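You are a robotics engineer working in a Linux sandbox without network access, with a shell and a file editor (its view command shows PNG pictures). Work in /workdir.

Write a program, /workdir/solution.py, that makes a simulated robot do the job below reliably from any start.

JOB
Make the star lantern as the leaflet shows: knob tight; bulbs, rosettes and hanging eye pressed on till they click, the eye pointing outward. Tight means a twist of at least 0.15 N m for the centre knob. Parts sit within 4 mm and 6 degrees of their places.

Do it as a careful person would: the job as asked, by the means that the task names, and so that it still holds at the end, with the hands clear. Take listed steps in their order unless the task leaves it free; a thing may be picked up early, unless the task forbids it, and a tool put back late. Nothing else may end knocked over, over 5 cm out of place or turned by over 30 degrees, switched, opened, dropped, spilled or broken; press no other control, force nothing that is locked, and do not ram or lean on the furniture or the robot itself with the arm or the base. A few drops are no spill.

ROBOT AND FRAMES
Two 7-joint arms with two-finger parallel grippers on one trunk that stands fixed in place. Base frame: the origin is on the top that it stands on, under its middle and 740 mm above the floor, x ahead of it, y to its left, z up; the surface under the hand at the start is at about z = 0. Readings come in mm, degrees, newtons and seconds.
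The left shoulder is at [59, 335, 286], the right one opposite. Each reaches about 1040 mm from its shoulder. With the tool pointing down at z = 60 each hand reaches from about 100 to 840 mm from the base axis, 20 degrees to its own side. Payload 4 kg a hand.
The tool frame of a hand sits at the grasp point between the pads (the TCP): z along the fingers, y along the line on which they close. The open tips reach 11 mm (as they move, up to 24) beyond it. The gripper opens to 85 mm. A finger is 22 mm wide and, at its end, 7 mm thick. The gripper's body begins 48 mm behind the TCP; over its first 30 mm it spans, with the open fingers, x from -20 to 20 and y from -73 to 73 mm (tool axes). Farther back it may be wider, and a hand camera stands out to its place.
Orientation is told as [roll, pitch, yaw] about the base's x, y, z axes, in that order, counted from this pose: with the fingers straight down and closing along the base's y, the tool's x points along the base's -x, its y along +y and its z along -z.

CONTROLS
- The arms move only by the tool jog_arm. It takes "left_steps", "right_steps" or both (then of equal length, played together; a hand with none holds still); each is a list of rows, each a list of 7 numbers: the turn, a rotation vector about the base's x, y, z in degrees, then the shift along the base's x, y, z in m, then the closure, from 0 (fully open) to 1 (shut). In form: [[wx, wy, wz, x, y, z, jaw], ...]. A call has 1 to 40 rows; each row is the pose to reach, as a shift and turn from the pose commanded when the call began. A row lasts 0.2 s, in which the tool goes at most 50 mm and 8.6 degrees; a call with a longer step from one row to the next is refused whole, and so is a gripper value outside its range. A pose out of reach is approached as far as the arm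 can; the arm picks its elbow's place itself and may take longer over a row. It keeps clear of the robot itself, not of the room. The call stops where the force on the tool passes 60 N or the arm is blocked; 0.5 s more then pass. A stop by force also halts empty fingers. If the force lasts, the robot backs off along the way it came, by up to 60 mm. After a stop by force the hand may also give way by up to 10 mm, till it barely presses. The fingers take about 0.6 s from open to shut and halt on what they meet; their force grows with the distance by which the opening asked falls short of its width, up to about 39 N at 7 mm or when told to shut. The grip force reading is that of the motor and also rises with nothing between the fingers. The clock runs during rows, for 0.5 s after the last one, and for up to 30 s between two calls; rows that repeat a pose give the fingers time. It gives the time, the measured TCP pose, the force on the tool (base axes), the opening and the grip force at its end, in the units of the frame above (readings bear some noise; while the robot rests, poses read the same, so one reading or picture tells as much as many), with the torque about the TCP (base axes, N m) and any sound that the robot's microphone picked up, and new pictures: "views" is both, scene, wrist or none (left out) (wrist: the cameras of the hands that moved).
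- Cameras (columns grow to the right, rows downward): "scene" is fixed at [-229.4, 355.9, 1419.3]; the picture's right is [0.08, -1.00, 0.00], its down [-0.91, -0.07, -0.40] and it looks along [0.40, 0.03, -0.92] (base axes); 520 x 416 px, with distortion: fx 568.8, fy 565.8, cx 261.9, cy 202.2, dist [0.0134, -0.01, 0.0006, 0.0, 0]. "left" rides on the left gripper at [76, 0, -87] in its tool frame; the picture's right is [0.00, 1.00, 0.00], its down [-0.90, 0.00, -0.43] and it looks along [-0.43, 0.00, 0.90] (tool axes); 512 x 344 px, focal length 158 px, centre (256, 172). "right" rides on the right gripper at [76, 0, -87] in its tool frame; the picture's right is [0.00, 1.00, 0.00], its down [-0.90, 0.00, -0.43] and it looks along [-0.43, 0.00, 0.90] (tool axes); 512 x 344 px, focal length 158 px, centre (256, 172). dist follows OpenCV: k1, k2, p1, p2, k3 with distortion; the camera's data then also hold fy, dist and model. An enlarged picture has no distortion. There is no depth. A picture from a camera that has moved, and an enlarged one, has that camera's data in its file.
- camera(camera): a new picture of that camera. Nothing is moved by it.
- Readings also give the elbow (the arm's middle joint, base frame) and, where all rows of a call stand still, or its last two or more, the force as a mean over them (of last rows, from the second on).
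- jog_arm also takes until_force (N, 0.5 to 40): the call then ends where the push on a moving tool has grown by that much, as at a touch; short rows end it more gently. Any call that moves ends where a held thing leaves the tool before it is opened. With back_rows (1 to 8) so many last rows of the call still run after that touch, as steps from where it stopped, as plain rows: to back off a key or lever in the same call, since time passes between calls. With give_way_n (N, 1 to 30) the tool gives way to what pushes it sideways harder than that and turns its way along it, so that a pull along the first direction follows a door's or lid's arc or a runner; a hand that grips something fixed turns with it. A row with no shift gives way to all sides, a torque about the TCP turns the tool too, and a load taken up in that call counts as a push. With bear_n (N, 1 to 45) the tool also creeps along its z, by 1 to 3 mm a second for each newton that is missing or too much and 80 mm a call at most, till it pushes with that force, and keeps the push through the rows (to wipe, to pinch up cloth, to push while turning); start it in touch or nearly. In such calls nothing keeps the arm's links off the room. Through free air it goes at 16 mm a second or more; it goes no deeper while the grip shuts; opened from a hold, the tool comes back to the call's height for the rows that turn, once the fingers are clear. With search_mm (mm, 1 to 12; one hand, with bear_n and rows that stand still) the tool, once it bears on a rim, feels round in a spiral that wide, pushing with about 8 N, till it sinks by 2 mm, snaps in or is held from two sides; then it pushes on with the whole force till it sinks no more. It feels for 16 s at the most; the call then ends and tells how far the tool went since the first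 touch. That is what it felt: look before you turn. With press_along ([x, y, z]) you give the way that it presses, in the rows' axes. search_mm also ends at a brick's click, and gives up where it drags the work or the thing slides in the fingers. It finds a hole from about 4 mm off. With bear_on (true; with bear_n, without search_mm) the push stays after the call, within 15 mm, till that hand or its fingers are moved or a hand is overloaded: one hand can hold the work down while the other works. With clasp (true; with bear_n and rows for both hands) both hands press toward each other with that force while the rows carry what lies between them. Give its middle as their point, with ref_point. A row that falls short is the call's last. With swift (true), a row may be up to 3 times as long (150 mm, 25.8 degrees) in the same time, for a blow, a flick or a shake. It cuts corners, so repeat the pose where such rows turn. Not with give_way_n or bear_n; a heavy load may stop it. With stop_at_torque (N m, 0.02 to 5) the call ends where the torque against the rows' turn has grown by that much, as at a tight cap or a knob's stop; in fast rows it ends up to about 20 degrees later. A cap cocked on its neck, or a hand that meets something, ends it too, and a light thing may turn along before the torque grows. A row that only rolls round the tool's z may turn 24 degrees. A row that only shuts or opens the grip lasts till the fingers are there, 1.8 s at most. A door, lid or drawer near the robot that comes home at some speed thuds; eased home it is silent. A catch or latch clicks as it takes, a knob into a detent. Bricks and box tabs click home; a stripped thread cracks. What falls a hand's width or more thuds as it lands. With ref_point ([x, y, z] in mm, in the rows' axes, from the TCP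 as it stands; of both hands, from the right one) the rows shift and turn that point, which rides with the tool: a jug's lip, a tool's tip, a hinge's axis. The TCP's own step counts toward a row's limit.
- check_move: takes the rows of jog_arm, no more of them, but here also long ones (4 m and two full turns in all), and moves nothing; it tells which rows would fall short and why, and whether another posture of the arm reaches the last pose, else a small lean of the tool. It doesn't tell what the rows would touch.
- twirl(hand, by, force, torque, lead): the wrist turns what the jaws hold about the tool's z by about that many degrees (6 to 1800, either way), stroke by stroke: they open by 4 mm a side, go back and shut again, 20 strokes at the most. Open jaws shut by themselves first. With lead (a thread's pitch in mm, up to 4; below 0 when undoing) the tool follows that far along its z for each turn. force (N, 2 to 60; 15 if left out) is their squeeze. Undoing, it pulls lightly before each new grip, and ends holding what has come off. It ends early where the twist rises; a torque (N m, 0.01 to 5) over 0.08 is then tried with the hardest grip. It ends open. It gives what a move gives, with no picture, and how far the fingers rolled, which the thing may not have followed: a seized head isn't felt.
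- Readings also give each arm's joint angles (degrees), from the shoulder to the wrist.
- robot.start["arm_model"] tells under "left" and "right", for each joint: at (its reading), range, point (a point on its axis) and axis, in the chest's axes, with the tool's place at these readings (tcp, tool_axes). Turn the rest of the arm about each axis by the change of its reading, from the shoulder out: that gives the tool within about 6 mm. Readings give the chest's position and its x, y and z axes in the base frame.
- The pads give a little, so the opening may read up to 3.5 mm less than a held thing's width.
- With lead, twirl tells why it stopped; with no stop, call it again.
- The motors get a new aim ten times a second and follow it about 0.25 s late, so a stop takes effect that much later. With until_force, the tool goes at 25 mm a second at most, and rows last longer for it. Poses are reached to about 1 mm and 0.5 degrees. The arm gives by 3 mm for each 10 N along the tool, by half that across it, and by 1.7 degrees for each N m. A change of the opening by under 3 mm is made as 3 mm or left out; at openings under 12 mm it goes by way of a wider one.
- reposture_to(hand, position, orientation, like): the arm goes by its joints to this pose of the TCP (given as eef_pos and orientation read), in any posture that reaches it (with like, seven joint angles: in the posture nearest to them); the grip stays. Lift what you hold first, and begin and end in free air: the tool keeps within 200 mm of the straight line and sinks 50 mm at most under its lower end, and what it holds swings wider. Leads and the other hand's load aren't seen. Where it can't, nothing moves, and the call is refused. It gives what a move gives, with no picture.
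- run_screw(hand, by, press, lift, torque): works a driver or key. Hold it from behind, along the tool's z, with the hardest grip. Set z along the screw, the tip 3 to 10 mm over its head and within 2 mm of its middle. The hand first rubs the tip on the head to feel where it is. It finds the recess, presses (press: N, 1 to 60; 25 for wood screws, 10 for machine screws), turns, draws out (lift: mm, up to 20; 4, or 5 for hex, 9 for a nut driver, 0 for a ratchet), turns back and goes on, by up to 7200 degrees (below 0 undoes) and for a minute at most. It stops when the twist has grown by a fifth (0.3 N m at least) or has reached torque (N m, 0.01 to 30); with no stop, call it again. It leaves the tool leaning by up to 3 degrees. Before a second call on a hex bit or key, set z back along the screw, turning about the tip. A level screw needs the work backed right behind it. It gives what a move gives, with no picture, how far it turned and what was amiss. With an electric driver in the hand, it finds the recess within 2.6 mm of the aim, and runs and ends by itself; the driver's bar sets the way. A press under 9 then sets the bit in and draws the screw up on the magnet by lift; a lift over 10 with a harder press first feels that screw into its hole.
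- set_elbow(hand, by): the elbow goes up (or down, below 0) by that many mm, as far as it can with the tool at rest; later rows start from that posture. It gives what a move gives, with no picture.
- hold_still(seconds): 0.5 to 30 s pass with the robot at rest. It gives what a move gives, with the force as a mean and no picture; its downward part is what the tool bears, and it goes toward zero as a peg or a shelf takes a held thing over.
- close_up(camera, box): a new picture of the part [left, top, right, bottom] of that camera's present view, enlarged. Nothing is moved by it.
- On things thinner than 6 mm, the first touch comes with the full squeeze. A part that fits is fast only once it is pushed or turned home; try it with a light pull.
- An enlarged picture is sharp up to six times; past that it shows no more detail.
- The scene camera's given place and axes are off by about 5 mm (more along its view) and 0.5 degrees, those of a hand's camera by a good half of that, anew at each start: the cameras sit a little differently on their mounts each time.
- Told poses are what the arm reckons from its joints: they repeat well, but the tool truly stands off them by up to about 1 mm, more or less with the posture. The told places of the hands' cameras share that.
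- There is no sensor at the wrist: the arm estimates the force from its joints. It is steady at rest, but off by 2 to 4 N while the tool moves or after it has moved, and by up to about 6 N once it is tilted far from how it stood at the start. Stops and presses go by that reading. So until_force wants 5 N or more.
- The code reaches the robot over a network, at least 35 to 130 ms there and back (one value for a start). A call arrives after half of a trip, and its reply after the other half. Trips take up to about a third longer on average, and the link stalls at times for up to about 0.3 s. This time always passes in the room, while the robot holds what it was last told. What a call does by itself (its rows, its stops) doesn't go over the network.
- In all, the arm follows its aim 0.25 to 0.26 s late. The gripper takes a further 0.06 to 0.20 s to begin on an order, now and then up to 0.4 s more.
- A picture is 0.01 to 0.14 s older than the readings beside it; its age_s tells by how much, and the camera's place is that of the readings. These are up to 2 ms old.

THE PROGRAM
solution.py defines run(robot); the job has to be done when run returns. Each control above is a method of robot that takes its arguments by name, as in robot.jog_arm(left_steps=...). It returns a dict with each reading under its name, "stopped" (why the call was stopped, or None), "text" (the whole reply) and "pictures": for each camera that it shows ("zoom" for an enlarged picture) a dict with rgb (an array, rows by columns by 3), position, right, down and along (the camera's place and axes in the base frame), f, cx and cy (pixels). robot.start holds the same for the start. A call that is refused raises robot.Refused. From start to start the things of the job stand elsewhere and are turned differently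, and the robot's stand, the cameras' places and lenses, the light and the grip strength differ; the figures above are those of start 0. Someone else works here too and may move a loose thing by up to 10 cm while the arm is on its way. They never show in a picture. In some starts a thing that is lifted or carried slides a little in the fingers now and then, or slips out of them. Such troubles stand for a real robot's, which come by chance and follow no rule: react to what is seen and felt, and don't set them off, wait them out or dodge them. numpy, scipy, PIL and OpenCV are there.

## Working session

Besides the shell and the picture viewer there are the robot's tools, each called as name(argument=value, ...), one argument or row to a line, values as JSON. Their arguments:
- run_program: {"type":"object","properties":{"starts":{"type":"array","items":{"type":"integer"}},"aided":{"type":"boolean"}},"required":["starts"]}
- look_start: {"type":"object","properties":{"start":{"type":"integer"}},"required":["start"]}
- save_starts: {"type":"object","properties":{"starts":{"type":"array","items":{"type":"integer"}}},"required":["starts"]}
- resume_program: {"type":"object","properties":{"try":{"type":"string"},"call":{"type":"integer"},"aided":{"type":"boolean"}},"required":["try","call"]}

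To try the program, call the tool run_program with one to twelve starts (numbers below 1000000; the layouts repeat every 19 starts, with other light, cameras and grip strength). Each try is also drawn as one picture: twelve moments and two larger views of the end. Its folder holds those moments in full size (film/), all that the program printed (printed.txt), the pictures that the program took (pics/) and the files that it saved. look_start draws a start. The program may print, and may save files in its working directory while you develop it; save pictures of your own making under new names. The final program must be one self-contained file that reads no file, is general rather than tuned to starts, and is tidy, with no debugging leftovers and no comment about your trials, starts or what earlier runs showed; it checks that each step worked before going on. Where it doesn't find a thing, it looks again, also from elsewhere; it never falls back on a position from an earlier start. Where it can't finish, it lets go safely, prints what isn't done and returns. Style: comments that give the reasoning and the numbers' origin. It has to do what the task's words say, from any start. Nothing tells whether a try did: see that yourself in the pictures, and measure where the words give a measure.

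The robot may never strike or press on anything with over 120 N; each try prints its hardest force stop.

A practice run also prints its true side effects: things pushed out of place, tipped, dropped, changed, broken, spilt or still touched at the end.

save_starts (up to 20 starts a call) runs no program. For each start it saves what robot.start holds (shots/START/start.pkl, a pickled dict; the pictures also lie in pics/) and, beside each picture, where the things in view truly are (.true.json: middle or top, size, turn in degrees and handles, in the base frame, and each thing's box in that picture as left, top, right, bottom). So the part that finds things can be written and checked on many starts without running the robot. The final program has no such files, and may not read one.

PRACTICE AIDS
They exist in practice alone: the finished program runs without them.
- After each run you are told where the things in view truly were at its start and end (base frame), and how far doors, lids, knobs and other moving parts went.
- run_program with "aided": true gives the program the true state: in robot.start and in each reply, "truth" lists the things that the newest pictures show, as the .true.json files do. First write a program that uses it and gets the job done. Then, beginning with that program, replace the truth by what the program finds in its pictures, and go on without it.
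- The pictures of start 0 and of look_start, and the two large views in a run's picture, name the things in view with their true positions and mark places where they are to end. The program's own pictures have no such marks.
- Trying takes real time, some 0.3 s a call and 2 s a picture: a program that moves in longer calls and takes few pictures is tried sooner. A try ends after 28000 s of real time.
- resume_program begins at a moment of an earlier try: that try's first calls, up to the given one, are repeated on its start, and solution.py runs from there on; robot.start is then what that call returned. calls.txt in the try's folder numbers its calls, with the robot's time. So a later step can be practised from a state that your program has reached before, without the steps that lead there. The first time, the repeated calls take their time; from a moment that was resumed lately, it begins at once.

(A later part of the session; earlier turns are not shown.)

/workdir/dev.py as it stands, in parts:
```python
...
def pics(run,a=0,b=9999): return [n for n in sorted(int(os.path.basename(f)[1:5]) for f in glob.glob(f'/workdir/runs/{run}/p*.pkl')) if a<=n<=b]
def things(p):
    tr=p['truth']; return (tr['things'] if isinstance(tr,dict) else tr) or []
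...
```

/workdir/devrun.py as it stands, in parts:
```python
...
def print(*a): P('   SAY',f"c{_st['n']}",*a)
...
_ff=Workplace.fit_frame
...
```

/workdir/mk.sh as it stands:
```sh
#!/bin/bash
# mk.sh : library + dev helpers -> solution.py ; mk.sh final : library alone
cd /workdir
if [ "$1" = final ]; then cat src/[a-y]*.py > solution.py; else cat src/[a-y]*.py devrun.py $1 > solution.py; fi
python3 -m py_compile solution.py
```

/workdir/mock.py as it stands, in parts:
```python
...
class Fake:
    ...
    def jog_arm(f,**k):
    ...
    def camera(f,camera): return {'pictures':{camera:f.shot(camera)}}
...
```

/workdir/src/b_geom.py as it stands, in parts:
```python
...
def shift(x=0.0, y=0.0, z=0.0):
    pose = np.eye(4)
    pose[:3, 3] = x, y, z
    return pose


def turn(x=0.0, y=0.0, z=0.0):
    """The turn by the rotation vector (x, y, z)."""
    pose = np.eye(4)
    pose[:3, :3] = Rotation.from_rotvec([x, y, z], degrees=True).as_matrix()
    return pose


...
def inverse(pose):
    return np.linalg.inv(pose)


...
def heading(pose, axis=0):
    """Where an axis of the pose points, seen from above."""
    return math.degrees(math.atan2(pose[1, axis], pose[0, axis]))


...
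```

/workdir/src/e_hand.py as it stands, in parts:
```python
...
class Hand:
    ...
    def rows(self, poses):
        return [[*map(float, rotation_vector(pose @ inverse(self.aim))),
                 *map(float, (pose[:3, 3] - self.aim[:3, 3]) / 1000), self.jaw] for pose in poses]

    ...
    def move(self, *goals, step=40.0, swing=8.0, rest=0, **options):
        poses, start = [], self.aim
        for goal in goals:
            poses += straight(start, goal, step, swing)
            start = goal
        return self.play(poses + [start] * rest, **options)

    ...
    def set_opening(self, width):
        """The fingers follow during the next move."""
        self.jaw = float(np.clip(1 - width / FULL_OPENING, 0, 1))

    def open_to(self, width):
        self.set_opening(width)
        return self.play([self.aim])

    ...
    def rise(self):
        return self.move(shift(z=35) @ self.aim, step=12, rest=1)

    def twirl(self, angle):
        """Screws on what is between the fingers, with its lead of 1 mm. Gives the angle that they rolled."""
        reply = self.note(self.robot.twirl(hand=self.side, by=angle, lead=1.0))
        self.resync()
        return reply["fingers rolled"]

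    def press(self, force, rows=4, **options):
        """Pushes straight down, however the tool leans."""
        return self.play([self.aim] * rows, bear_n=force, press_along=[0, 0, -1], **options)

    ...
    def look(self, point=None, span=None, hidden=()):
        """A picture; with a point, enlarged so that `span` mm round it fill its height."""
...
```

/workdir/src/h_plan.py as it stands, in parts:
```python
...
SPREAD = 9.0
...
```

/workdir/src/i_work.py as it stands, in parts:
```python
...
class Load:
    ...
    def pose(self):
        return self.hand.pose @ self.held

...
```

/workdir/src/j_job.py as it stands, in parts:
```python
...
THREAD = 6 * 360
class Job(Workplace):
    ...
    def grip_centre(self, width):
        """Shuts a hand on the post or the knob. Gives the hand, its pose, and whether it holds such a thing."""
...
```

```bash
cd /workdir; sed -n 70,140p devrun.py; sed -n 812,850p runs/022_start112/calls.txt | tr '\n' ';'; grep -n "stop_at_torque\|'bear_n': 10}" runs/022_start112/log.txt | cut -c1-200
```

```text
Workplace.reach=_reach
_wo=way_over
def way_over(table,hand,goal,joints,balls):
    w=_wo(table,hand,goal,joints,balls); i=table.intrusion(w,balls).max()
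    if i>.6 or (_st['job'].load and w[:,2,3].max()>150): P(f"   way c{_st['n']} z {w[:,2,3].max():.0f} intr {i:.2f} str {hand.strain(w).max():.2f}",hand.aim[:3,3].round(),goal[:3,3].round())
    return w
_fo=fit_outlines
def fit_outlines(views,*a):
    x,s=_fo(views,*a)
    if len(views)>3: P('   calib',len(views),f'{s:.2f}',np.round(x,2).tolist())
    return x,s
_lo=locate
def locate(view,kind,point,radius):
    p,s=_lo(view,kind,point,radius)
    if _in.stack()[1].function!='sightings': P('  ',_st['pic'],'locate',point[:2],f'{s:.2f}',kind.middle(p)[:2])
    return p,s
_cp=choose_plan
def choose_plan(table,hands,kind,pose,frame,seat):
    p=_cp(table,hands,kind,pose,frame,seat); h=p.hand; b=hand_balls(p.pinch.width+SPREAD)
    f=lambda T:f'lean {lean_of(T):.0f} str {h.strain(T):.2f} intr {table.intrusion(T,b):.2f}'
    P(f'   plan {p.cost:.2f}',h.side,'direct' if p.direct else f'RELAY{kind.pinches.index(p.pinch)} {p.goal[:2,3]}','|',f(p.start@p.grip),'|',f(p.goal@p.grip)); return p
_fs=freeing_slide
def freeing_slide(table,frame,kind,pose,slid):
    s=_fs(table,frame,kind,pose,slid)
    if s is not None: P('   slide?',s,'part',carry(inverse(frame),kind.middle(pose)))
    return s
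_gc=Job.grip_centre
def _grip_centre(s,w):
    o=_gc(s,w); P('   CENTRE',w,o[0].side,o[2],o[0].width); return o
Job.grip_centre=_grip_centre
_mo=Job.mount
def _mount(s,kind,seat):
    if _st['n']>_st.get('cap',1800): raise SystemExit
    _st['seat']=None; P(f"== {len(s.mounted)} {kind.name} c{_st['n']} t{s.robot.last['time_s']:.0f} frame",s.frame[:2,3],f'{heading(s.frame):.1f}')
    _pk.dump(dict(frame=s.frame,mounted=[(KINDS.index(k),q) for k,q in s.mounted],loose=[s.loose[k] for k in KINDS],hands=[(h.mount,h.gains,h.parked,h.jaw,h.aim) for h in s.hands],table=(np.packbits(s.table.bare),np.packbits(s.table.foreign),cv2.imencode('.png',s.table.tall.astype(np.uint16))[1])),open(f"state{_st['n']}.pk",'wb'))
    return _mo(s,kind,seat)
Job.mount=_mount
_ins=Job.insert
def _insert(s,seat): _st['seat']=seat; return _ins(s,seat)
Job.insert=_insert
_run=run
def run(robot):
    import os
    global Job
    spy=Spy(robot); J=Job
    if 'arm_model' not in robot.start:
        d,n=open('/workdir/resume.txt').read().split(); now=robot.start
        spy.start=_pk.load(open(f"/workdir/shots/{int(d.split('start')[1])%19}/start.pkl",'rb')); spy.last=now; _st['n']=int(n)
        q=_pk.load(open(f'/workdir/runs/{d}/state{n}.pk','rb')); j=J(spy); _st['job']=j
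        j.frame=q['frame']; j.mounted=[(KINDS[k],p) for k,p in q['mounted']]; j.loose=dict(zip(KINDS,q['loose']))
        for h,v in zip(j.hands,q['hands']): h.note(now); h.mount,h.gains,h.parked,h.jaw,h.aim=v
        t=j.table; t.bare,t.foreign=(np.unpackbits(b)[:t.bare.size].reshape(t.bare.shape)>0 for b in q['table'][:2]); t.tall=cv2.imdecode(q['table'][2],-1).astype(float); j.restack()
        j.prepare=lambda:None
    else:
        j=J(spy); _st['job']=j
    Job=lambda r:j
    try: _run(spy)
    except SystemExit: pass
    finally: P('END',len(j.mounted),f"c{_st['n']} t{spy.last['time_s']:.0f}",'frame',j.frame[:2,3],f'{heading(j.frame):.1f}','cpu',round(_tm.process_time()),'elbow',_st.get('elb'))
812 1368.8 s jog_arm;813 1403.1 s twirl;814 1406.7 s jog_arm;815 1440.3 s twirl;816 1442.8 s jog_arm;817 1443.8 s jog_arm;818 1444.8 s jog_arm;819 1450.4 s jog_arm;820 1451.9 s jog_arm;821 1453.7 s jog_arm;822 1454.7 s jog_arm;823 1455.7 s jog_arm;824 1460.2 s jog_arm;825 1461.2 s jog_arm;826 1462.8 s jog_arm;827 1464.0 s jog_arm;828 1465.0 s jog_arm;829 1469.8 s jog_arm;830 1471.3 s jog_arm;831 1473.1 s jog_arm;832 1474.1 s jog_arm;833 1475.1 s jog_arm;834 1478.4 s jog_arm;835 1479.4 s jog_arm;836 1480.8 s jog_arm;837 1482.1 s jog_arm;838 1483.1 s jog_arm;839 1486.6 s jog_arm;840 1487.6 s jog_arm;841 1489.0 s jog_arm;842 1489.8 s jog_arm;843 1491.3 s jog_arm;844 1493.1 s jog_arm;845 1493.2 s check_move;846 1494.6 s jog_arm;847 1496.2 s jog_arm;848 1496.3 s camera;849 1496.8 s check_move;850 1498.8 s jog_arm;318:   c818 t1445 jog_a {'bear_n': 10}  F [-1.3, 6.5, 12.2] Mz -0.17 w 25.5 33.9  
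319:   c819 t1450 jog_a {'bear_n': 10, 'stop_at_torque': 0.22}  F [-3.8, 4.4, 10.7] Mz -0.01 w 25.5 33.9  
320:   c823 t1456 jog_a {'bear_n': 10}  F [-0.6, 5.1, 11.2] Mz -0.17 w 25.5 33.9  
321:   c824 t1460 jog_a {'bear_n': 10, 'stop_at_torque': 0.22}  F [-0.1, 0.2, -0.9] Mz -0.17 w 25.5 33.3 row 15 (left hand): the torque grew by the amount asked; the commanded pose is now the measured
322:   c828 t1465 jog_a {'bear_n': 10}  F [-0.3, 5.1, 11.7] Mz 0.01 w 27.0 33.9  
323:   c829 t1470 jog_a {'bear_n': 10, 'stop_at_torque': 0.22}  F [-2.4, 5.7, 11.3] Mz 0.07 w 27.0 33.3  
324:   c833 t1475 jog_a {'bear_n': 10}  F [0.4, 1.9, 8.7] Mz -0.08 w 27.0 33.8  
325:   c834 t1478 jog_a {'bear_n': 10, 'stop_at_torque': 0.22}  F [0.4, 1.4, 1.0] Mz -0.13 w 25.5 33.4 row 11 (left hand): the torque grew by the amount asked; the commanded pose is now the measured o
326:   c838 t1483 jog_a {'bear_n': 10}  F [-1.9, 7.3, 13.2] Mz -0.15 w 27.0 33.9  
327:   c839 t1487 jog_a {'bear_n': 10, 'stop_at_torque': 0.22}  F [1.2, 2.0, 0.1] Mz -0.2 w 25.5 33.9 row 13 (left hand): the torque grew by the amount asked; the commanded pose is now the measured on
```

```bash
cd /workdir; ./p <<'E'
for n in pics('022_start112',790,850):
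    v,p=pv('022_start112',n); print(n,[t for t in things(p) if 'knob' in t['name'] or 'frame' in t['name']], p['truth'].keys() if isinstance(p['truth'],dict) else '')
E
sed -n 44,95p src/e_hand.py
```

```text
794 [] 
795 [] 
805 [] 
848 [] 

class Hand:
    def __init__(self, robot, side):
        self.robot, self.side = robot, side
        self.jaw = 0.0
        self.mount = np.eye(4)
        self.parked = False
        self.shunned = []
        self.clicked = False
        self.note(robot.start)
        self.aim, self.trust = self.pose, 3
        self.lens = robot.start["pictures"][side]
        first = View(self.lens, self.mount, np.ones(3), self.fingers())
        self.camera, self.gains = inverse(self.pose) @ first.told, table_gains(first)
        model = robot.start["arm_model"][side]
        points, axes = np.array(model["point"]), np.array(model["axis"])
        self.shoulder = points[1] + robot.start["chest position"]
        links = np.diff([points[1], points[3], points[5], model["tcp"]], axis=0)
        self.upper, self.fore, self.wrist = np.linalg.norm(links, axis=1)
        self.limits = np.array(model["range"])[:, 1]
        # The two arms count their rolling joints in opposite senses.
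        self.senses = np.ones(7)
        self.senses[::2] = np.sign(dot(axes[::2], np.vstack([[0, 0, 1], links])))

    def note(self, reply):
        self.reply = reply
        self.clicked |= "heard: snap" in reply["text"]
        self.pose = shift(*reply[self.side + "_eef_pos"])
        angles = Rotation.from_euler("xyz", reply[self.side + "_orientation"], degrees=True)
        self.pose[:3, :3] = angles.as_matrix() @ DOWN[:3, :3]
        self.force = np.array(reply[self.side + "_force"], float)
        self.width = float(reply[self.side + "_gripper_width"])
        self.joints = np.array(reply[self.side + "_joint angles"], float)
        return reply

    def rows(self, poses):
        return [[*map(float, rotation_vector(pose @ inverse(self.aim))),
                 *map(float, (pose[:3, 3] - self.aim[:3, 3]) / 1000), self.jaw] for pose in poses]

    def resync(self):
        self.aim, self.trust = self.pose, 0

    def play(self, poses, **options):
        """Runs through the poses, one a row."""
        for first in range(0, len(poses), 40):
            batch = poses[first:first + 40]
            reply = self.note(self.robot.jog_arm(**{self.side + "_steps": self.rows(batch)}, **options))
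            self.aim = batch[-1]
            if reply["stopped"] or "bear_n" in options:
                self.resync()
                return reply
        # The tool stops some 0.3 mm off its aim, by chance. Correcting each such error would double
```

```bash
cd /workdir; cat > solution.py <<'E'
import numpy as np, cv2
def run(robot):
    lg=open('log.txt','w')
    def P(*a): lg.write(' '.join(map(str,a))+'\n'); lg.flush()
    sd='left'
    def jog(rows,**k):
        r=robot.jog_arm(left_steps=rows,**k); return r
    def say(tag,r): P(tag,r[sd+'_orientation'],r[sd+'_eef_pos'],'F',r[sd+'_force'],'M',r[sd+'_moment'],'w',r[sd+'_gripper_width'],'J7',r[sd+'_joint angles'][6],(r['stopped'] or '')[:60])
    def pic(n):
        p=robot.camera(camera=sd)['pictures'][sd]; cv2.imwrite(f'e{n}.png',p['rgb'][:,:,::-1])
    say('start',robot.start); op=1-36/85
    for i in range(3): say('still',robot.hold_still(seconds=1))
    for a in (6,6,6,-6,-6,-6): say(f'open {a}',jog([[0,0,-a/2,0,0,0,op]]+[[0,0,-a,0,0,0,op]]*5))
    pic(0)
    for k in range(4):
        say('shut',jog([[0,0,0,0,0,0,1]])); say('press',jog([[0,0,0,0,0,0,1]]*3,bear_n=10,press_along=[0,0,-1]))
        for i in range(8): say(f'turn {k} {i}',jog([[0,0,-3,0,0,0,1]]+[[0,0,-6,0,0,0,1]]*5,bear_n=10,press_along=[0,0,-1]))
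        say('open',jog([[0,0,0,0,0,0,op]]))
        say('back',jog([[0,0,8*i,0,0,.002,op] for i in range(1,7)]+[[0,0,48,0,0,.002,op]]*3)); pic(k+1)
    r=jog([[0,0,0,0,0,.03*i,op] for i in range(1,6)])
E
```

```text
(no output)
```

resume_program(
  try="022_start112",
  call=816,
  aided=true,
)

```text
start 112: the program ran to its end; ended at 1396 s after 63 calls; force stops 0; side effects: none; picture: runs/023_start112/film.png
truly, at the start (base frame, mm): yellow star point middle [164.0, 185.0, 11.0], turned -157.0 degrees; red star point middle [520.0, 207.0, 11.0], turned -90.0 degrees; green star point middle [486.0, 365.0, 11.0], turned 89.0 degrees; green star point middle [363.0, 208.0, 11.0], turned -102.0 degrees; red star point middle [364.0, 364.0, 11.0], turned 42.0 degrees; centre flower middle [565.0, -275.0, 7.0], turned -90.0 degrees; fairy bulb middle [417.0, -358.0, 9.0], turned -152.0 degrees; fairy bulb middle [556.0, -412.0, 9.0], turned 99.0 degrees; fairy bulb middle [240.0, -470.0, 9.0], turned -14.0 degrees; fairy bulb middle [419.0, -307.0, 9.0], turned -153.0 degrees; fairy bulb middle [199.0, -170.0, 9.0], turned -49.0 degrees; white rosette middle [628.0, -393.0, 11.0], turned -130.0 degrees; white rosette middle [267.0, -249.0, 11.0], turned 81.0 degrees; white rosette middle [420.0, -246.0, 11.0], turned 32.0 degrees; white rosette middle [462.0, -454.0, 11.0], turned 110.0 degrees; white rosette middle [171.0, -331.0, 11.0], turned 115.0 degrees
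truly, at the end (base frame, mm): yellow star point middle [477.0, -40.0, 18.0], turned 3.0 degrees; red star point middle [420.0, 33.0, 18.0], turned 73.0 degrees; green star point middle [330.0, 1.0, 18.0], turned 146.0 degrees; green star point middle [333.0, -93.0, 18.0], turned -142.0 degrees; red star point middle [424.0, -120.0, 18.0], turned -70.0 degrees; centre flower middle [397.0, -44.0, 23.0], turned 50.0 degrees; fairy bulb middle [457.0, -42.0, 26.0], turned -34.0 degrees; fairy bulb middle [349.0, -81.0, 26.0], turned -43.0 degrees; fairy bulb middle [413.0, 14.0, 26.0], turned 85.0 degrees; fairy bulb middle [417.0, -100.0, 26.0], turned 126.0 degrees; fairy bulb middle [347.0, -10.0, 26.0], turned 86.0 degrees; white rosette middle [628.0, -393.0, 11.0], turned -130.0 degrees; white rosette middle [267.0, -249.0, 11.0], turned 81.0 degrees; white rosette middle [420.0, -246.0, 11.0], turned 32.0 degrees; white rosette middle [462.0, -454.0, 11.0], turned 110.0 degrees; white rosette middle [171.0, -331.0, 11.0], turned 115.0 degrees
```

```bash
cd /workdir; cat runs/023_start112/log.txt | sed 's/, / /g' | cut -c1-140
```

```text
start [0.5 -0.2 3.9] [396.8 -43.7 70.2] F [0.0 0.9 -0.3] M [-0.02 -0.11 -0.1] w 36.1 J7 -175.5 
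still [0.5 -0.2 3.9] [396.8 -43.7 70.2] F [0.0 0.9 -0.4] M [-0.04 -0.11 -0.11] w 36.1 J7 -175.5 
still [0.5 -0.2 3.9] [396.8 -43.7 70.2] F [0.0 0.9 -0.4] M [-0.04 -0.1 -0.11] w 36.1 J7 -175.5 
still [0.5 -0.2 3.9] [396.8 -43.7 70.2] F [0.0 1.0 -0.3] M [-0.04 -0.12 -0.11] w 36.1 J7 -175.5 
open 6 [0.5 -0.1 -2.2] [396.9 -44.2 70.2] F [-0.8 0.5 0.3] M [-0.07 -0.1 -0.12] w 36.1 J7 -169.7 
open 6 [0.5 0.0 -8.3] [397.2 -43.6 70.4] F [-1.0 0.3 -0.9] M [0.0 -0.16 -0.13] w 36.1 J7 -163.9 
open 6 [0.5 0.0 -14.4] [397.3 -43.5 70.0] F [-2.2 -0.7 0.1] M [0.19 -0.26 -0.01] w 36.1 J7 -157.8 
open -6 [0.5 0.0 -8.1] [397.3 -43.6 70.1] F [-0.2 -0.3 -2.0] M [0.1 -0.01 -0.06] w 36.1 J7 -164.1 
open -6 [0.5 0.0 -2.1] [397.3 -43.9 70.4] F [0.9 -0.5 -1.2] M [0.23 0.15 -0.06] w 36.1 J7 -170.1 
open -6 [0.5 0.0 3.4] [396.9 -44.1 69.7] F [0.4 2.3 -0.2] M [-0.14 0.09 -0.08] w 36.1 J7 -175.2 
shut [0.5 0.0 3.9] [396.9 -44.2 69.8] F [0.7 2.5 0.3] M [-0.23 0.14 -0.08] w 0.0 J7 -175.7 
press [0.5 0.0 4.0] [397.1 -44.4 63.8] F [-0.7 2.8 11.4] M [0.03 0.19 -0.08] w 0.0 J7 -175.8 
turn 0 0 [0.1 -0.2 -2.0] [396.9 -44.7 63.8] F [-1.9 0.0 10.2] M [0.13 -0.12 -0.02] w 0.0 J7 -169.5 
turn 0 1 [0.3 -0.4 -7.9] [396.9 -44.8 63.8] F [-2.1 0.7 11.1] M [0.1 -0.05 -0.05] w 0.0 J7 -163.7 
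turn 0 2 [0.1 -0.2 -14.1] [396.8 -44.6 63.8] F [-3.9 -0.3 9.4] M [0.3 -0.38 0.04] w 0.0 J7 -157.3 
turn 0 3 [0.0 -0.3 -19.9] [396.8 -44.7 63.8] F [-2.9 1.1 9.2] M [0.1 -0.17 0.07] w 0.0 J7 -151.4 
turn 0 4 [0.1 -0.2 -26.0] [396.8 -44.8 63.8] F [-2.6 1.4 9.2] M [-0.06 -0.04 0.09] w 0.0 J7 -145.5 
turn 0 5 [0.1 -0.3 -32.1] [396.7 -44.8 63.8] F [-2.4 0.9 10.5] M [-0.01 -0.08 0.04] w 0.0 J7 -139.3 
turn 0 6 [0.2 -0.4 -37.9] [396.4 -44.9 63.8] F [-2.0 0.1 10.6] M [-0.08 -0.03 -0.05] w 0.0 J7 -133.6 
turn 0 7 [0.1 -0.2 -44.2] [396.6 -44.8 63.8] F [-2.5 0.0 9.5] M [0.19 0.06 -0.03] w 0.0 J7 -127.2 
open [0.2 0.0 -44.2] [396.6 -44.5 63.7] F [0.4 0.1 -0.6] M [0.11 0.05 -0.1] w 36.1 J7 -127.4 
back [0.4 -0.1 3.5] [396.5 -43.6 60.1] F [0.1 1.2 -1.7] M [-0.06 -0.12 -0.03] w 36.1 J7 -175.1 
shut [0.6 -0.1 3.9] [396.5 -43.3 60.6] F [-0.5 3.2 -0.7] M [0.04 -0.09 0.01] w 7.6 J7 -175.5 
press [0.5 -0.2 3.9] [396.4 -43.3 60.6] F [-2.2 6.0 10.9] M [0.12 -0.04 -0.02] w 7.6 J7 -175.5 
turn 1 0 [0.6 -0.3 -1.8] [396.4 -43.5 60.2] F [-2.5 5.6 9.8] M [0.2 0.1 0.01] w 7.6 J7 -169.7 
turn 1 1 [0.4 -0.4 -8.0] [396.6 -43.2 60.0] F [-2.0 5.7 10.9] M [0.21 0.02 -0.1] w 7.6 J7 -163.4 
turn 1 2 [0.4 0.0 -14.1] [396.9 -43.2 59.7] F [-2.0 6.8 10.9] M [0.04 0.04 -0.06] w 7.2 J7 -157.3 
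turn 1 3 [0.5 -0.1 -19.7] [396.8 -43.5 59.3] F [-2.6 6.9 10.9] M [0.12 0.06 0.1] w 7.6 J7 -151.8 
turn 1 4 [0.6 -0.2 -25.8] [396.9 -43.6 59.0] F [-2.6 6.0 9.6] M [0.14 -0.04 0.02] w 7.6 J7 -145.8 
turn 1 5 [0.5 -0.4 -32.2] [397.0 -43.7 58.8] F [-1.3 4.9 10.9] M [0.05 -0.15 0.03] w 7.6 J7 -139.2 
turn 1 6 [0.5 -0.3 -38.2] [397.2 -43.9 58.5] F [0.1 4.1 10.6] M [-0.11 0.13 -0.08] w 7.6 J7 -133.3 
turn 1 7 [0.4 -0.5 -44.1] [397.1 -44.0 58.2] F [-0.6 2.9 10.1] M [-0.07 -0.05 -0.05] w 7.2 J7 -127.2 
open [0.4 -0.5 -44.2] [397.2 -44.0 58.2] F [0.0 1.2 1.0] M [-0.08 -0.05 -0.08] w 36.1 J7 -127.2 
back [0.5 -0.1 3.7] [396.2 -43.8 54.5] F [0.5 1.5 -0.1] M [-0.16 0.0 -0.11] w 36.1 J7 -175.4 
shut [0.5 -0.1 3.7] [396.2 -43.4 54.6] F [0.0 2.8 0.3] M [-0.03 -0.07 -0.09] w 7.6 J7 -175.4 
press [0.4 -0.1 3.7] [396.2 -43.4 54.6] F [-1.8 4.2 9.7] M [-0.01 0.01 -0.1] w 7.6 J7 -175.3 
turn 2 0 [0.3 -0.2 -2.3] [396.2 -43.4 54.3] F [-2.6 4.1 8.7] M [0.07 -0.14 -0.15] w 7.6 J7 -169.1 
turn 2 1 [0.1 -0.3 -8.2] [396.4 -43.3 54.0] F [-3.9 5.6 9.3] M [-0.21 -0.21 -0.18] w 7.6 J7 -163.0 
turn 2 2 [0.1 -0.1 -14.0] [396.8 -43.4 54.1] F [-2.6 6.0 9.2] M [-0.09 -0.17 -0.15] w 7.2 J7 -157.3 
turn 2 3 [0.1 -0.2 -19.8] [397.0 -43.5 54.1] F [-0.1 4.2 9.7] M [-0.01 -0.06 -0.04] w 7.6 J7 -151.5 
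turn 2 4 [0.4 -0.3 -26.0] [397.2 -43.7 54.1] F [-0.4 2.8 9.2] M [-0.06 0.16 -0.11] w 7.6 J7 -145.4 
turn 2 5 [0.1 -0.1 -32.1] [397.3 -44.1 54.2] F [-0.7 4.0 9.1] M [-0.2 0.1 -0.11] w 7.6 J7 -139.3 
turn 2 6 [0.1 -0.4 -38.1] [397.4 -44.3 54.2] F [-1.4 1.5 9.9] M [0.1 0.02 -0.12] w 7.6 J7 -133.2 
turn 2 7 [0.1 -0.5 -44.2] [397.4 -44.5 54.2] F [1.3 0.1 10.5] M [0.07 0.05 0.03] w 7.2 J7 -127.1 
open [0.1 -0.4 -44.2] [397.4 -44.5 54.1] F [-0.5 -0.6 0.3] M [0.06 -0.05 -0.05] w 36.1 J7 -127.1 
back [0.6 0.0 3.5] [395.8 -43.8 50.7] F [1.7 -0.4 2.1] M [0.04 0.21 0.06] w 36.1 J7 -175.3 
shut [0.2 -0.1 3.9] [396.0 -43.9 54.0] F [0.0 0.9 10.1] M [0.12 0.19 0.01] w 7.6 J7 -175.4 
press [0.2 -0.1 3.9] [396.0 -43.9 54.0] F [0.0 0.8 10.1] M [0.09 0.21 -0.01] w 7.6 J7 -175.4 
turn 3 0 [0.1 -0.2 -1.9] [396.2 -43.9 54.0] F [0.6 2.2 9.8] M [0.26 0.3 0.01] w 7.6 J7 -169.5 
turn 3 1 [0.1 -0.1 -7.9] [396.4 -43.9 54.0] F [0.3 2.1 9.6] M [0.15 0.24 0.02] w 7.6 J7 -163.5 
turn 3 2 [0.2 -0.4 -14.0] [396.5 -43.9 54.0] F [1.1 0.3 10.3] M [0.14 0.13 0.04] w 7.2 J7 -157.4 
turn 3 3 [0.2 -0.4 -20.0] [396.5 -44.0 54.0] F [1.0 0.7 9.8] M [0.04 0.13 0.16] w 7.6 J7 -151.4 
turn 3 4 [0.3 -0.3 -26.0] [396.6 -44.1 54.2] F [0.8 0.5 9.2] M [0.13 0.01 0.14] w 7.6 J7 -145.4 
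turn 3 5 [0.3 -0.5 -32.0] [396.8 -44.2 54.2] F [1.4 2.4 9.7] M [0.01 0.27 0.07] w 7.6 J7 -139.4 
turn 3 6 [0.3 -0.3 -37.9] [397.0 -44.5 54.2] F [-0.6 2.7 9.2] M [-0.13 -0.11 -0.05] w 7.6 J7 -133.6 
turn 3 7 [0.2 -0.4 -44.1] [397.4 -44.9 54.2] F [1.4 1.0 10.5] M [-0.09 -0.25 -0.1] w 7.2 J7 -127.3 
open [0.2 -0.4 -44.1] [397.4 -44.9 54.1] F [-0.3 1.2 -0.5] M [-0.09 -0.24 -0.12] w 36.1 J7 -127.3 
back [0.3 -0.3 4.0] [395.8 -44.5 52.2] F [-0.8 1.3 4.1] M [-0.1 -0.13 -0.22] w 36.1 J7 -175.7 
```

```bash
cd /workdir; grep -l "crack" runs/*/log.txt
cat > ex8.py <<'E'

def _screw(s,kind):
    opening=kind.pinches[0].width+SPREAD
    hand,home,there=s.grip_centre(kind.pinches[0].width)
    if not there: return False
    while THREAD-90-s.knob_turned>30:
        s.knob_turned+=hand.twirl(min(470,THREAD-90-s.knob_turned)); hand.set_opening(opening); hand.move(home,rest=1)
    _ff(s,hand.look()); P('X start',s.knob_turned,heading(s.frame))
    def sweep(tag,grip=True,down=0,**o):
        if grip: hand.open_to(0)
        if o: hand.press(o['bear_n'],rows=2)
        if down: hand.move(shift(z=-down)@hand.aim,rest=1)
        base=hand.aim; f0=s.frame; y0=hand.pose; rows=[]
        for i in range(9):
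            if i: hand.move((hand.aim@turn(z=5)) if o else base@turn(z=5*i),swing=2.5,rest=3,**o)
            ok=_ff(s,hand.look()) if grip else True
            rows.append((abs(heading(inverse(y0)@hand.pose)),-heading(inverse(f0)@s.frame) if ok else np.nan,hand.width,hand.reply[hand.side+'_moment'][2],hand.force[2],hand.pose[2,3]-home[2,3]))
        r=np.array(rows); P('X',tag,'grip',hand.reply[hand.side+'_finger_force'],'hand',r[-1,0].round(),'fr',r[:,1].round().tolist(),'w',r[:,2].tolist(),'Mz',r[:,3].tolist(),'Fz',r[:,4].mean().round(1),'z',r[[0,-1],5].round(1))
        hand.open_to(opening)
        return -heading(inverse(f0)@s.frame)
    def back():
        nonlocal home
        home=home.copy(); home[:2,3]=s.frame[:2,3]; hand.move(home,rest=1)
    sweep('air',False); back()
    for k in range(8):
        t=sweep('free'); back()
        if t>15: break
    for rep in range(2):
        for tag,o in (('air',dict(grip=False)),('free',{}),('down1',dict(down=1))):
            sweep(tag,**o); back()
    for n in (5,10,10,20,20):
        sweep(f'bear{n}',bear_n=n); back()
    sweep('free'); back(); sweep('air',False); back()
    hand.rise(); raise SystemExit
Job.screw_tight=_screw
E
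./mk.sh ex8.py
```

```text
(no output)
```

run_program(
  starts=[124,125,126,127,128,129],
)

```text
start 124: the program ran to its end; ended at 1526 s after 990 calls; force stops 0; side effects: none; picture: runs/024_start124/film.png
truly, at the start (base frame, mm): yellow star point middle [166.0, 175.0, 11.0], turned 89.0 degrees; red star point middle [497.0, 248.0, 11.0], turned -91.0 degrees; green star point middle [477.0, 400.0, 11.0], turned -177.0 degrees; green star point middle [383.0, 204.0, 11.0], turned -97.0 degrees; red star point middle [217.0, 326.0, 11.0], turned 7.0 degrees; centre flower middle [533.0, -256.0, 7.0], turned 92.0 degrees; fairy bulb middle [615.0, -418.0, 9.0], turned 121.0 degrees; fairy bulb middle [649.0, -332.0, 9.0], turned -110.0 degrees; fairy bulb middle [205.0, -195.0, 9.0], turned 88.0 degrees; fairy bulb middle [237.0, -258.0, 9.0], turned -111.0 degrees; white rosette middle [412.0, -296.0, 11.0], turned -103.0 degrees; white rosette middle [440.0, -233.0, 11.0], turned 83.0 degrees; white rosette middle [146.0, -242.0, 11.0], turned -69.0 degrees; white rosette middle [508.0, -410.0, 11.0], turned 2.0 degrees; white rosette middle [571.0, -341.0, 11.0], turned 95.0 degrees; centre knob middle [509.0, -354.0, 10.0], turned -47.0 degrees
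truly, at the end (base frame, mm): yellow star point middle [475.0, -93.0, 18.0], turned -48.0 degrees; red star point middle [496.0, -1.0, 18.0], turned 24.0 degrees; green star point middle [414.0, 47.0, 18.0], turned 95.0 degrees; green star point middle [343.0, -15.0, 18.0], turned 166.0 degrees; red star point middle [381.0, -103.0, 18.0], turned -121.0 degrees; centre flower middle [421.0, -33.0, 23.0], turned -72.0 degrees; fairy bulb middle [415.0, 27.0, 26.0], turned 147.0 degrees; fairy bulb middle [392.0, -85.0, 26.0], turned -28.0 degrees; fairy bulb middle [462.0, -78.0, 26.0], turned 102.0 degrees; fairy bulb middle [477.0, -9.0, 26.0], turned -170.0 degrees; fairy bulb middle [363.0, -21.0, 26.0], turned 168.0 degrees; white rosette middle [412.0, -296.0, 11.0], turned -103.0 degrees; white rosette middle [440.0, -233.0, 11.0], turned 83.0 degrees; white rosette middle [146.0, -242.0, 11.0], turned -69.0 degrees; white rosette middle [508.0, -410.0, 11.0], turned 2.0 degrees; white rosette middle [571.0, -341.0, 11.0], turned 95.0 degrees

start 125: the program ran to its end; ended at 1643 s after 1110 calls; force stops 0; side effects: none; picture: runs/024_start125/film.png
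truly, at the start (base frame, mm): yellow star point middle [257.0, 231.0, 11.0], turned 14.0 degrees; red star point middle [519.0, 199.0, 11.0], turned -86.0 degrees; green star point middle [466.0, 361.0, 11.0], turned -84.0 degrees; green star point middle [393.0, 197.0, 11.0], turned -92.0 degrees; red star point middle [250.0, 351.0, 11.0], turned -165.0 degrees; centre flower middle [568.0, -250.0, 7.0], turned -91.0 degrees; fairy bulb middle [205.0, -212.0, 9.0], turned 55.0 degrees; fairy bulb middle [648.0, -484.0, 9.0], turned -21.0 degrees; fairy bulb middle [462.0, -324.0, 9.0], turned -120.0 degrees; fairy bulb middle [605.0, -320.0, 9.0], turned -1.0 degrees; fairy bulb middle [220.0, -290.0, 9.0], turned 105.0 degrees; white rosette middle [254.0, -443.0, 11.0], turned -93.0 degrees; white rosette middle [678.0, -245.0, 11.0], turned -36.0 degrees; white rosette middle [614.0, -388.0, 11.0], turned 109.0 degrees; white rosette middle [392.0, -300.0, 11.0], turned 175.0 degrees; white rosette middle [462.0, -260.0, 11.0], turned -93.0 degrees
truly, at the end (base frame, mm): yellow star point middle [378.0, -127.0, 19.0], turned -101.0 degrees; red star point middle [312.0, -57.0, 18.0], turned -173.0 degrees; green star point middle [359.0, 27.0, 18.0], turned 114.0 degrees; green star point middle [452.0, 8.0, 18.0], turned 43.0 degrees; red star point middle [464.0, -86.0, 18.0], turned -29.0 degrees; centre flower middle [393.0, -47.0, 23.0], turned -53.0 degrees; fairy bulb middle [436.0, -6.0, 26.0], turned -165.0 degrees; fairy bulb middle [333.0, -55.0, 26.0], turned 12.0 degrees; fairy bulb middle [367.0, 7.0, 26.0], turned 14.0 degrees; fairy bulb middle [382.0, -106.0, 26.0], turned 33.0 degrees; fairy bulb middle [446.0, -75.0, 26.0], turned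 130.0 degrees; white rosette middle [254.0, -443.0, 11.0], turned -93.0 degrees; white rosette middle [392.0, -300.0, 11.0], turned 175.0 degrees; white rosette middle [462.0, -260.0, 11.0], turned -93.0 degrees; centre knob middle [393.0, -47.0, 39.0], turned 147.0 degrees; hanging eye middle [480.0, -430.0, 8.0], turned 22.0 degrees

start 126: the program ran to its end; ended at 1472 s after 986 calls; force stops 0; side effects: star flower is still touched; picture: runs/024_start126/film.png
truly, at the start (base frame, mm): yellow star point middle [218.0, 212.0, 11.0], turned 155.0 degrees; red star point middle [635.0, 271.0, 11.0], turned -35.0 degrees; green star point middle [501.0, 366.0, 11.0], turned -84.0 degrees; green star point middle [401.0, 206.0, 11.0], turned -98.0 degrees; red star point middle [367.0, 352.0, 11.0], turned -102.0 degrees; centre flower middle [606.0, -348.0, 7.0], turned 97.0 degrees; fairy bulb middle [410.0, -324.0, 9.0], turned -58.0 degrees; fairy bulb middle [396.0, -375.0, 9.0], turned -41.0 degrees; fairy bulb middle [465.0, -331.0, 9.0], turned -24.0 degrees; fairy bulb middle [592.0, -454.0, 9.0], turned 29.0 degrees; fairy bulb middle [359.0, -245.0, 9.0], turned 65.0 degrees; white rosette middle [223.0, -249.0, 11.0], turned -70.0 degrees; white rosette middle [409.0, -431.0, 11.0], turned 169.0 degrees; white rosette middle [230.0, -408.0, 11.0], turned 156.0 degrees; white rosette middle [555.0, -236.0, 11.0], turned -30.0 degrees; white rosette middle [459.0, -261.0, 11.0], turned 76.0 degrees
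truly, at the end (base frame, mm): yellow star point middle [464.0, -70.0, 66.0], turned -23.0 degrees; red star point middle [382.0, -118.0, 66.0], turned -95.0 degrees; green star point middle [349.0, 32.0, 69.0], turned 121.0 degrees; green star point middle [311.0, -55.0, 68.0], turned -167.0 degrees; red star point middle [443.0, 23.0, 68.0], turned 49.0 degrees; centre flower middle [390.0, -37.0, 72.0], turned 94.0 degrees; fairy bulb middle [445.0, -61.0, 74.0], turned 50.0 degrees; fairy bulb middle [429.0, 8.0, 75.0], turned 48.0 degrees; fairy bulb middle [359.0, 13.0, 76.0], turned -20.0 degrees; fairy bulb middle [385.0, -98.0, 74.0], turned -95.0 degrees; fairy bulb middle [332.0, -52.0, 76.0], turned 68.0 degrees; white rosette middle [223.0, -249.0, 11.0], turned -70.0 degrees; white rosette middle [409.0, -431.0, 11.0], turned 169.0 degrees; white rosette middle [230.0, -408.0, 11.0], turned 156.0 degrees; white rosette middle [555.0, -236.0, 11.0], turned -30.0 degrees; centre knob middle [390.0, -38.0, 88.0], turned 63.0 degrees

start 127: the program ran to its end; ended at 1534 s after 1044 calls; force stops 0; side effects: none; picture: runs/024_start127/film.png
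truly, at the start (base frame, mm): yellow star point middle [242.0, 213.0, 11.0], turned -107.0 degrees; red star point middle [510.0, 217.0, 11.0], turned -79.0 degrees; green star point middle [504.0, 378.0, 11.0], turned -98.0 degrees; green star point middle [379.0, 199.0, 11.0], turned -82.0 degrees; red star point middle [398.0, 356.0, 11.0], turned -84.0 degrees; centre flower middle [592.0, -258.0, 7.0], turned -74.0 degrees; fairy bulb middle [194.0, -215.0, 9.0], turned 100.0 degrees; fairy bulb middle [267.0, -232.0, 9.0], turned 148.0 degrees; fairy bulb middle [260.0, -284.0, 9.0], turned 93.0 degrees; fairy bulb middle [516.0, -260.0, 9.0], turned 107.0 degrees; fairy bulb middle [258.0, -463.0, 9.0], turned 80.0 degrees; white rosette middle [409.0, -408.0, 11.0], turned 63.0 degrees; white rosette middle [557.0, -410.0, 11.0], turned -35.0 degrees; white rosette middle [736.0, -329.0, 11.0], turned 31.0 degrees; white rosette middle [392.0, -254.0, 11.0], turned -164.0 degrees; white rosette middle [395.0, -484.0, 11.0], turned -154.0 degrees
truly, at the end (base frame, mm): yellow star point middle [463.0, -74.0, 18.0], turned -28.0 degrees; red star point middle [450.0, 20.0, 18.0], turned 44.0 degrees; green star point middle [311.0, -48.0, 18.0], turned -173.0 degrees; green star point middle [356.0, 36.0, 18.0], turned 116.0 degrees; red star point middle [378.0, -117.0, 18.0], turned -100.0 degrees; centre flower middle [392.0, -37.0, 23.0], turned 19.0 degrees; fairy bulb middle [364.0, 17.0, 26.0], turned -27.0 degrees; fairy bulb middle [332.0, -46.0, 26.0], turned 36.0 degrees; fairy bulb middle [382.0, -96.0, 26.0], turned 80.0 degrees; fairy bulb middle [445.0, -64.0, 26.0], turned 91.0 degrees; fairy bulb middle [434.0, 6.0, 26.0], turned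 3.0 degrees; white rosette middle [557.0, -410.0, 11.0], turned -35.0 degrees; white rosette middle [392.0, -254.0, 11.0], turned -164.0 degrees; centre knob middle [392.0, -37.0, 39.0], turned 151.0 degrees; hanging eye middle [198.0, -432.0, 8.0], turned 148.0 degrees; bamboo frame middle [402.0, -42.0, 20.0], turned -117.0 degrees

start 128: the program ran to its end; ended at 1600 s after 1058 calls; force stops 0; side effects: none; picture: runs/024_start128/film.png
truly, at the start (base frame, mm): yellow star point middle [161.0, 205.0, 11.0], turned -81.0 degrees; red star point middle [480.0, 185.0, 11.0], turned 99.0 degrees; green star point middle [451.0, 342.0, 11.0], turned -140.0 degrees; green star point middle [295.0, 154.0, 11.0], turned -78.0 degrees; red star point middle [264.0, 300.0, 11.0], turned -93.0 degrees; centre flower middle [510.0, -359.0, 7.0], turned -80.0 degrees; fairy bulb middle [377.0, -475.0, 9.0], turned 74.0 degrees; fairy bulb middle [263.0, -268.0, 9.0], turned -179.0 degrees; fairy bulb middle [147.0, -296.0, 9.0], turned -69.0 degrees; fairy bulb middle [477.0, -469.0, 9.0], turned 32.0 degrees; white rosette middle [373.0, -296.0, 11.0], turned -11.0 degrees; white rosette middle [359.0, -400.0, 11.0], turned 104.0 degrees; white rosette middle [562.0, -478.0, 11.0], turned -131.0 degrees; white rosette middle [484.0, -528.0, 11.0], turned 123.0 degrees; white rosette middle [653.0, -381.0, 11.0], turned 83.0 degrees; centre knob middle [197.0, -323.0, 10.0], turned 165.0 degrees
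truly, at the end (base frame, mm): yellow star point middle [346.0, -176.0, 18.0], turned -85.0 degrees; red star point middle [265.0, -126.0, 18.0], turned -158.0 degrees; green star point middle [288.0, -33.0, 18.0], turned 130.0 degrees; green star point middle [382.0, -26.0, 18.0], turned 58.0 degrees; red star point middle [418.0, -114.0, 18.0], turned -13.0 degrees; centre flower middle [340.0, -95.0, 23.0], turned -75.0 degrees; fairy bulb middle [284.0, -118.0, 26.0], turned -74.0 degrees; fairy bulb middle [300.0, -50.0, 26.0], turned -84.0 degrees; fairy bulb middle [345.0, -155.0, 26.0], turned -10.0 degrees; fairy bulb middle [370.0, -43.0, 26.0], turned -93.0 degrees; fairy bulb middle [398.0, -108.0, 26.0], turned 33.0 degrees; white rosette middle [373.0, -296.0, 11.0], turned -11.0 degrees; white rosette middle [359.0, -400.0, 11.0], turned 104.0 degrees; white rosette middle [562.0, -478.0, 11.0], turned -131.0 degrees; white rosette middle [484.0, -528.0, 11.0], turned 123.0 degrees; white rosette middle [653.0, -381.0, 11.0], turned 83.0 degrees

start 129: the program ran to its end; ended at 1679 s after 1073 calls; force stops 0; side effects: none; picture: runs/024_start129/film.png
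truly, at the start (base frame, mm): yellow star point middle [284.0, 196.0, 11.0], turned -89.0 degrees; red star point middle [536.0, 226.0, 11.0], turned -80.0 degrees; green star point middle [460.0, 344.0, 11.0], turned -90.0 degrees; green star point middle [414.0, 212.0, 11.0], turned -91.0 degrees; red star point middle [304.0, 354.0, 11.0], turned -74.0 degrees; centre flower middle [630.0, -466.0, 7.0], turned -105.0 degrees; fairy bulb middle [147.0, -219.0, 9.0], turned 46.0 degrees; fairy bulb middle [276.0, -231.0, 9.0], turned -71.0 degrees; fairy bulb middle [633.0, -362.0, 9.0], turned -29.0 degrees; fairy bulb middle [201.0, -310.0, 9.0], turned -1.0 degrees; fairy bulb middle [274.0, -353.0, 9.0], turned 129.0 degrees; white rosette middle [196.0, -379.0, 11.0], turned -48.0 degrees; white rosette middle [494.0, -295.0, 11.0], turned 125.0 degrees; white rosette middle [389.0, -372.0, 11.0], turned -28.0 degrees; white rosette middle [696.0, -334.0, 11.0], turned 166.0 degrees; white rosette middle [410.0, -246.0, 11.0], turned -139.0 degrees
truly, at the end (base frame, mm): yellow star point middle [437.0, -116.0, 18.0], turned -58.0 degrees; red star point middle [342.0, -109.0, 18.0], turned -129.0 degrees; green star point middle [398.0, 33.0, 18.0], turned 86.0 degrees; green star point middle [318.0, -17.0, 18.0], turned 158.0 degrees; red star point middle [472.0, -27.0, 18.0], turned 14.0 degrees; centre flower middle [393.0, -47.0, 23.0], turned -118.0 degrees; fairy bulb middle [356.0, -94.0, 26.0], turned -62.0 degrees; fairy bulb middle [396.0, 13.0, 26.0], turned -62.0 degrees; fairy bulb middle [337.0, -26.0, 26.0], turned 98.0 degrees; fairy bulb middle [451.0, -31.0, 26.0], turned -29.0 degrees; fairy bulb middle [426.0, -97.0, 26.0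], turned -3.0 degrees; white rosette middle [196.0, -379.0, 11.0], turned -48.0 degrees; white rosette middle [494.0, -295.0, 11.0], turned 125.0 degrees; white rosette middle [389.0, -372.0, 11.0], turned -28.0 degrees; white rosette middle [696.0, -334.0, 11.0], turned 166.0 degrees; white rosette middle [410.0, -246.0, 11.0], turned -139.0 degrees
```

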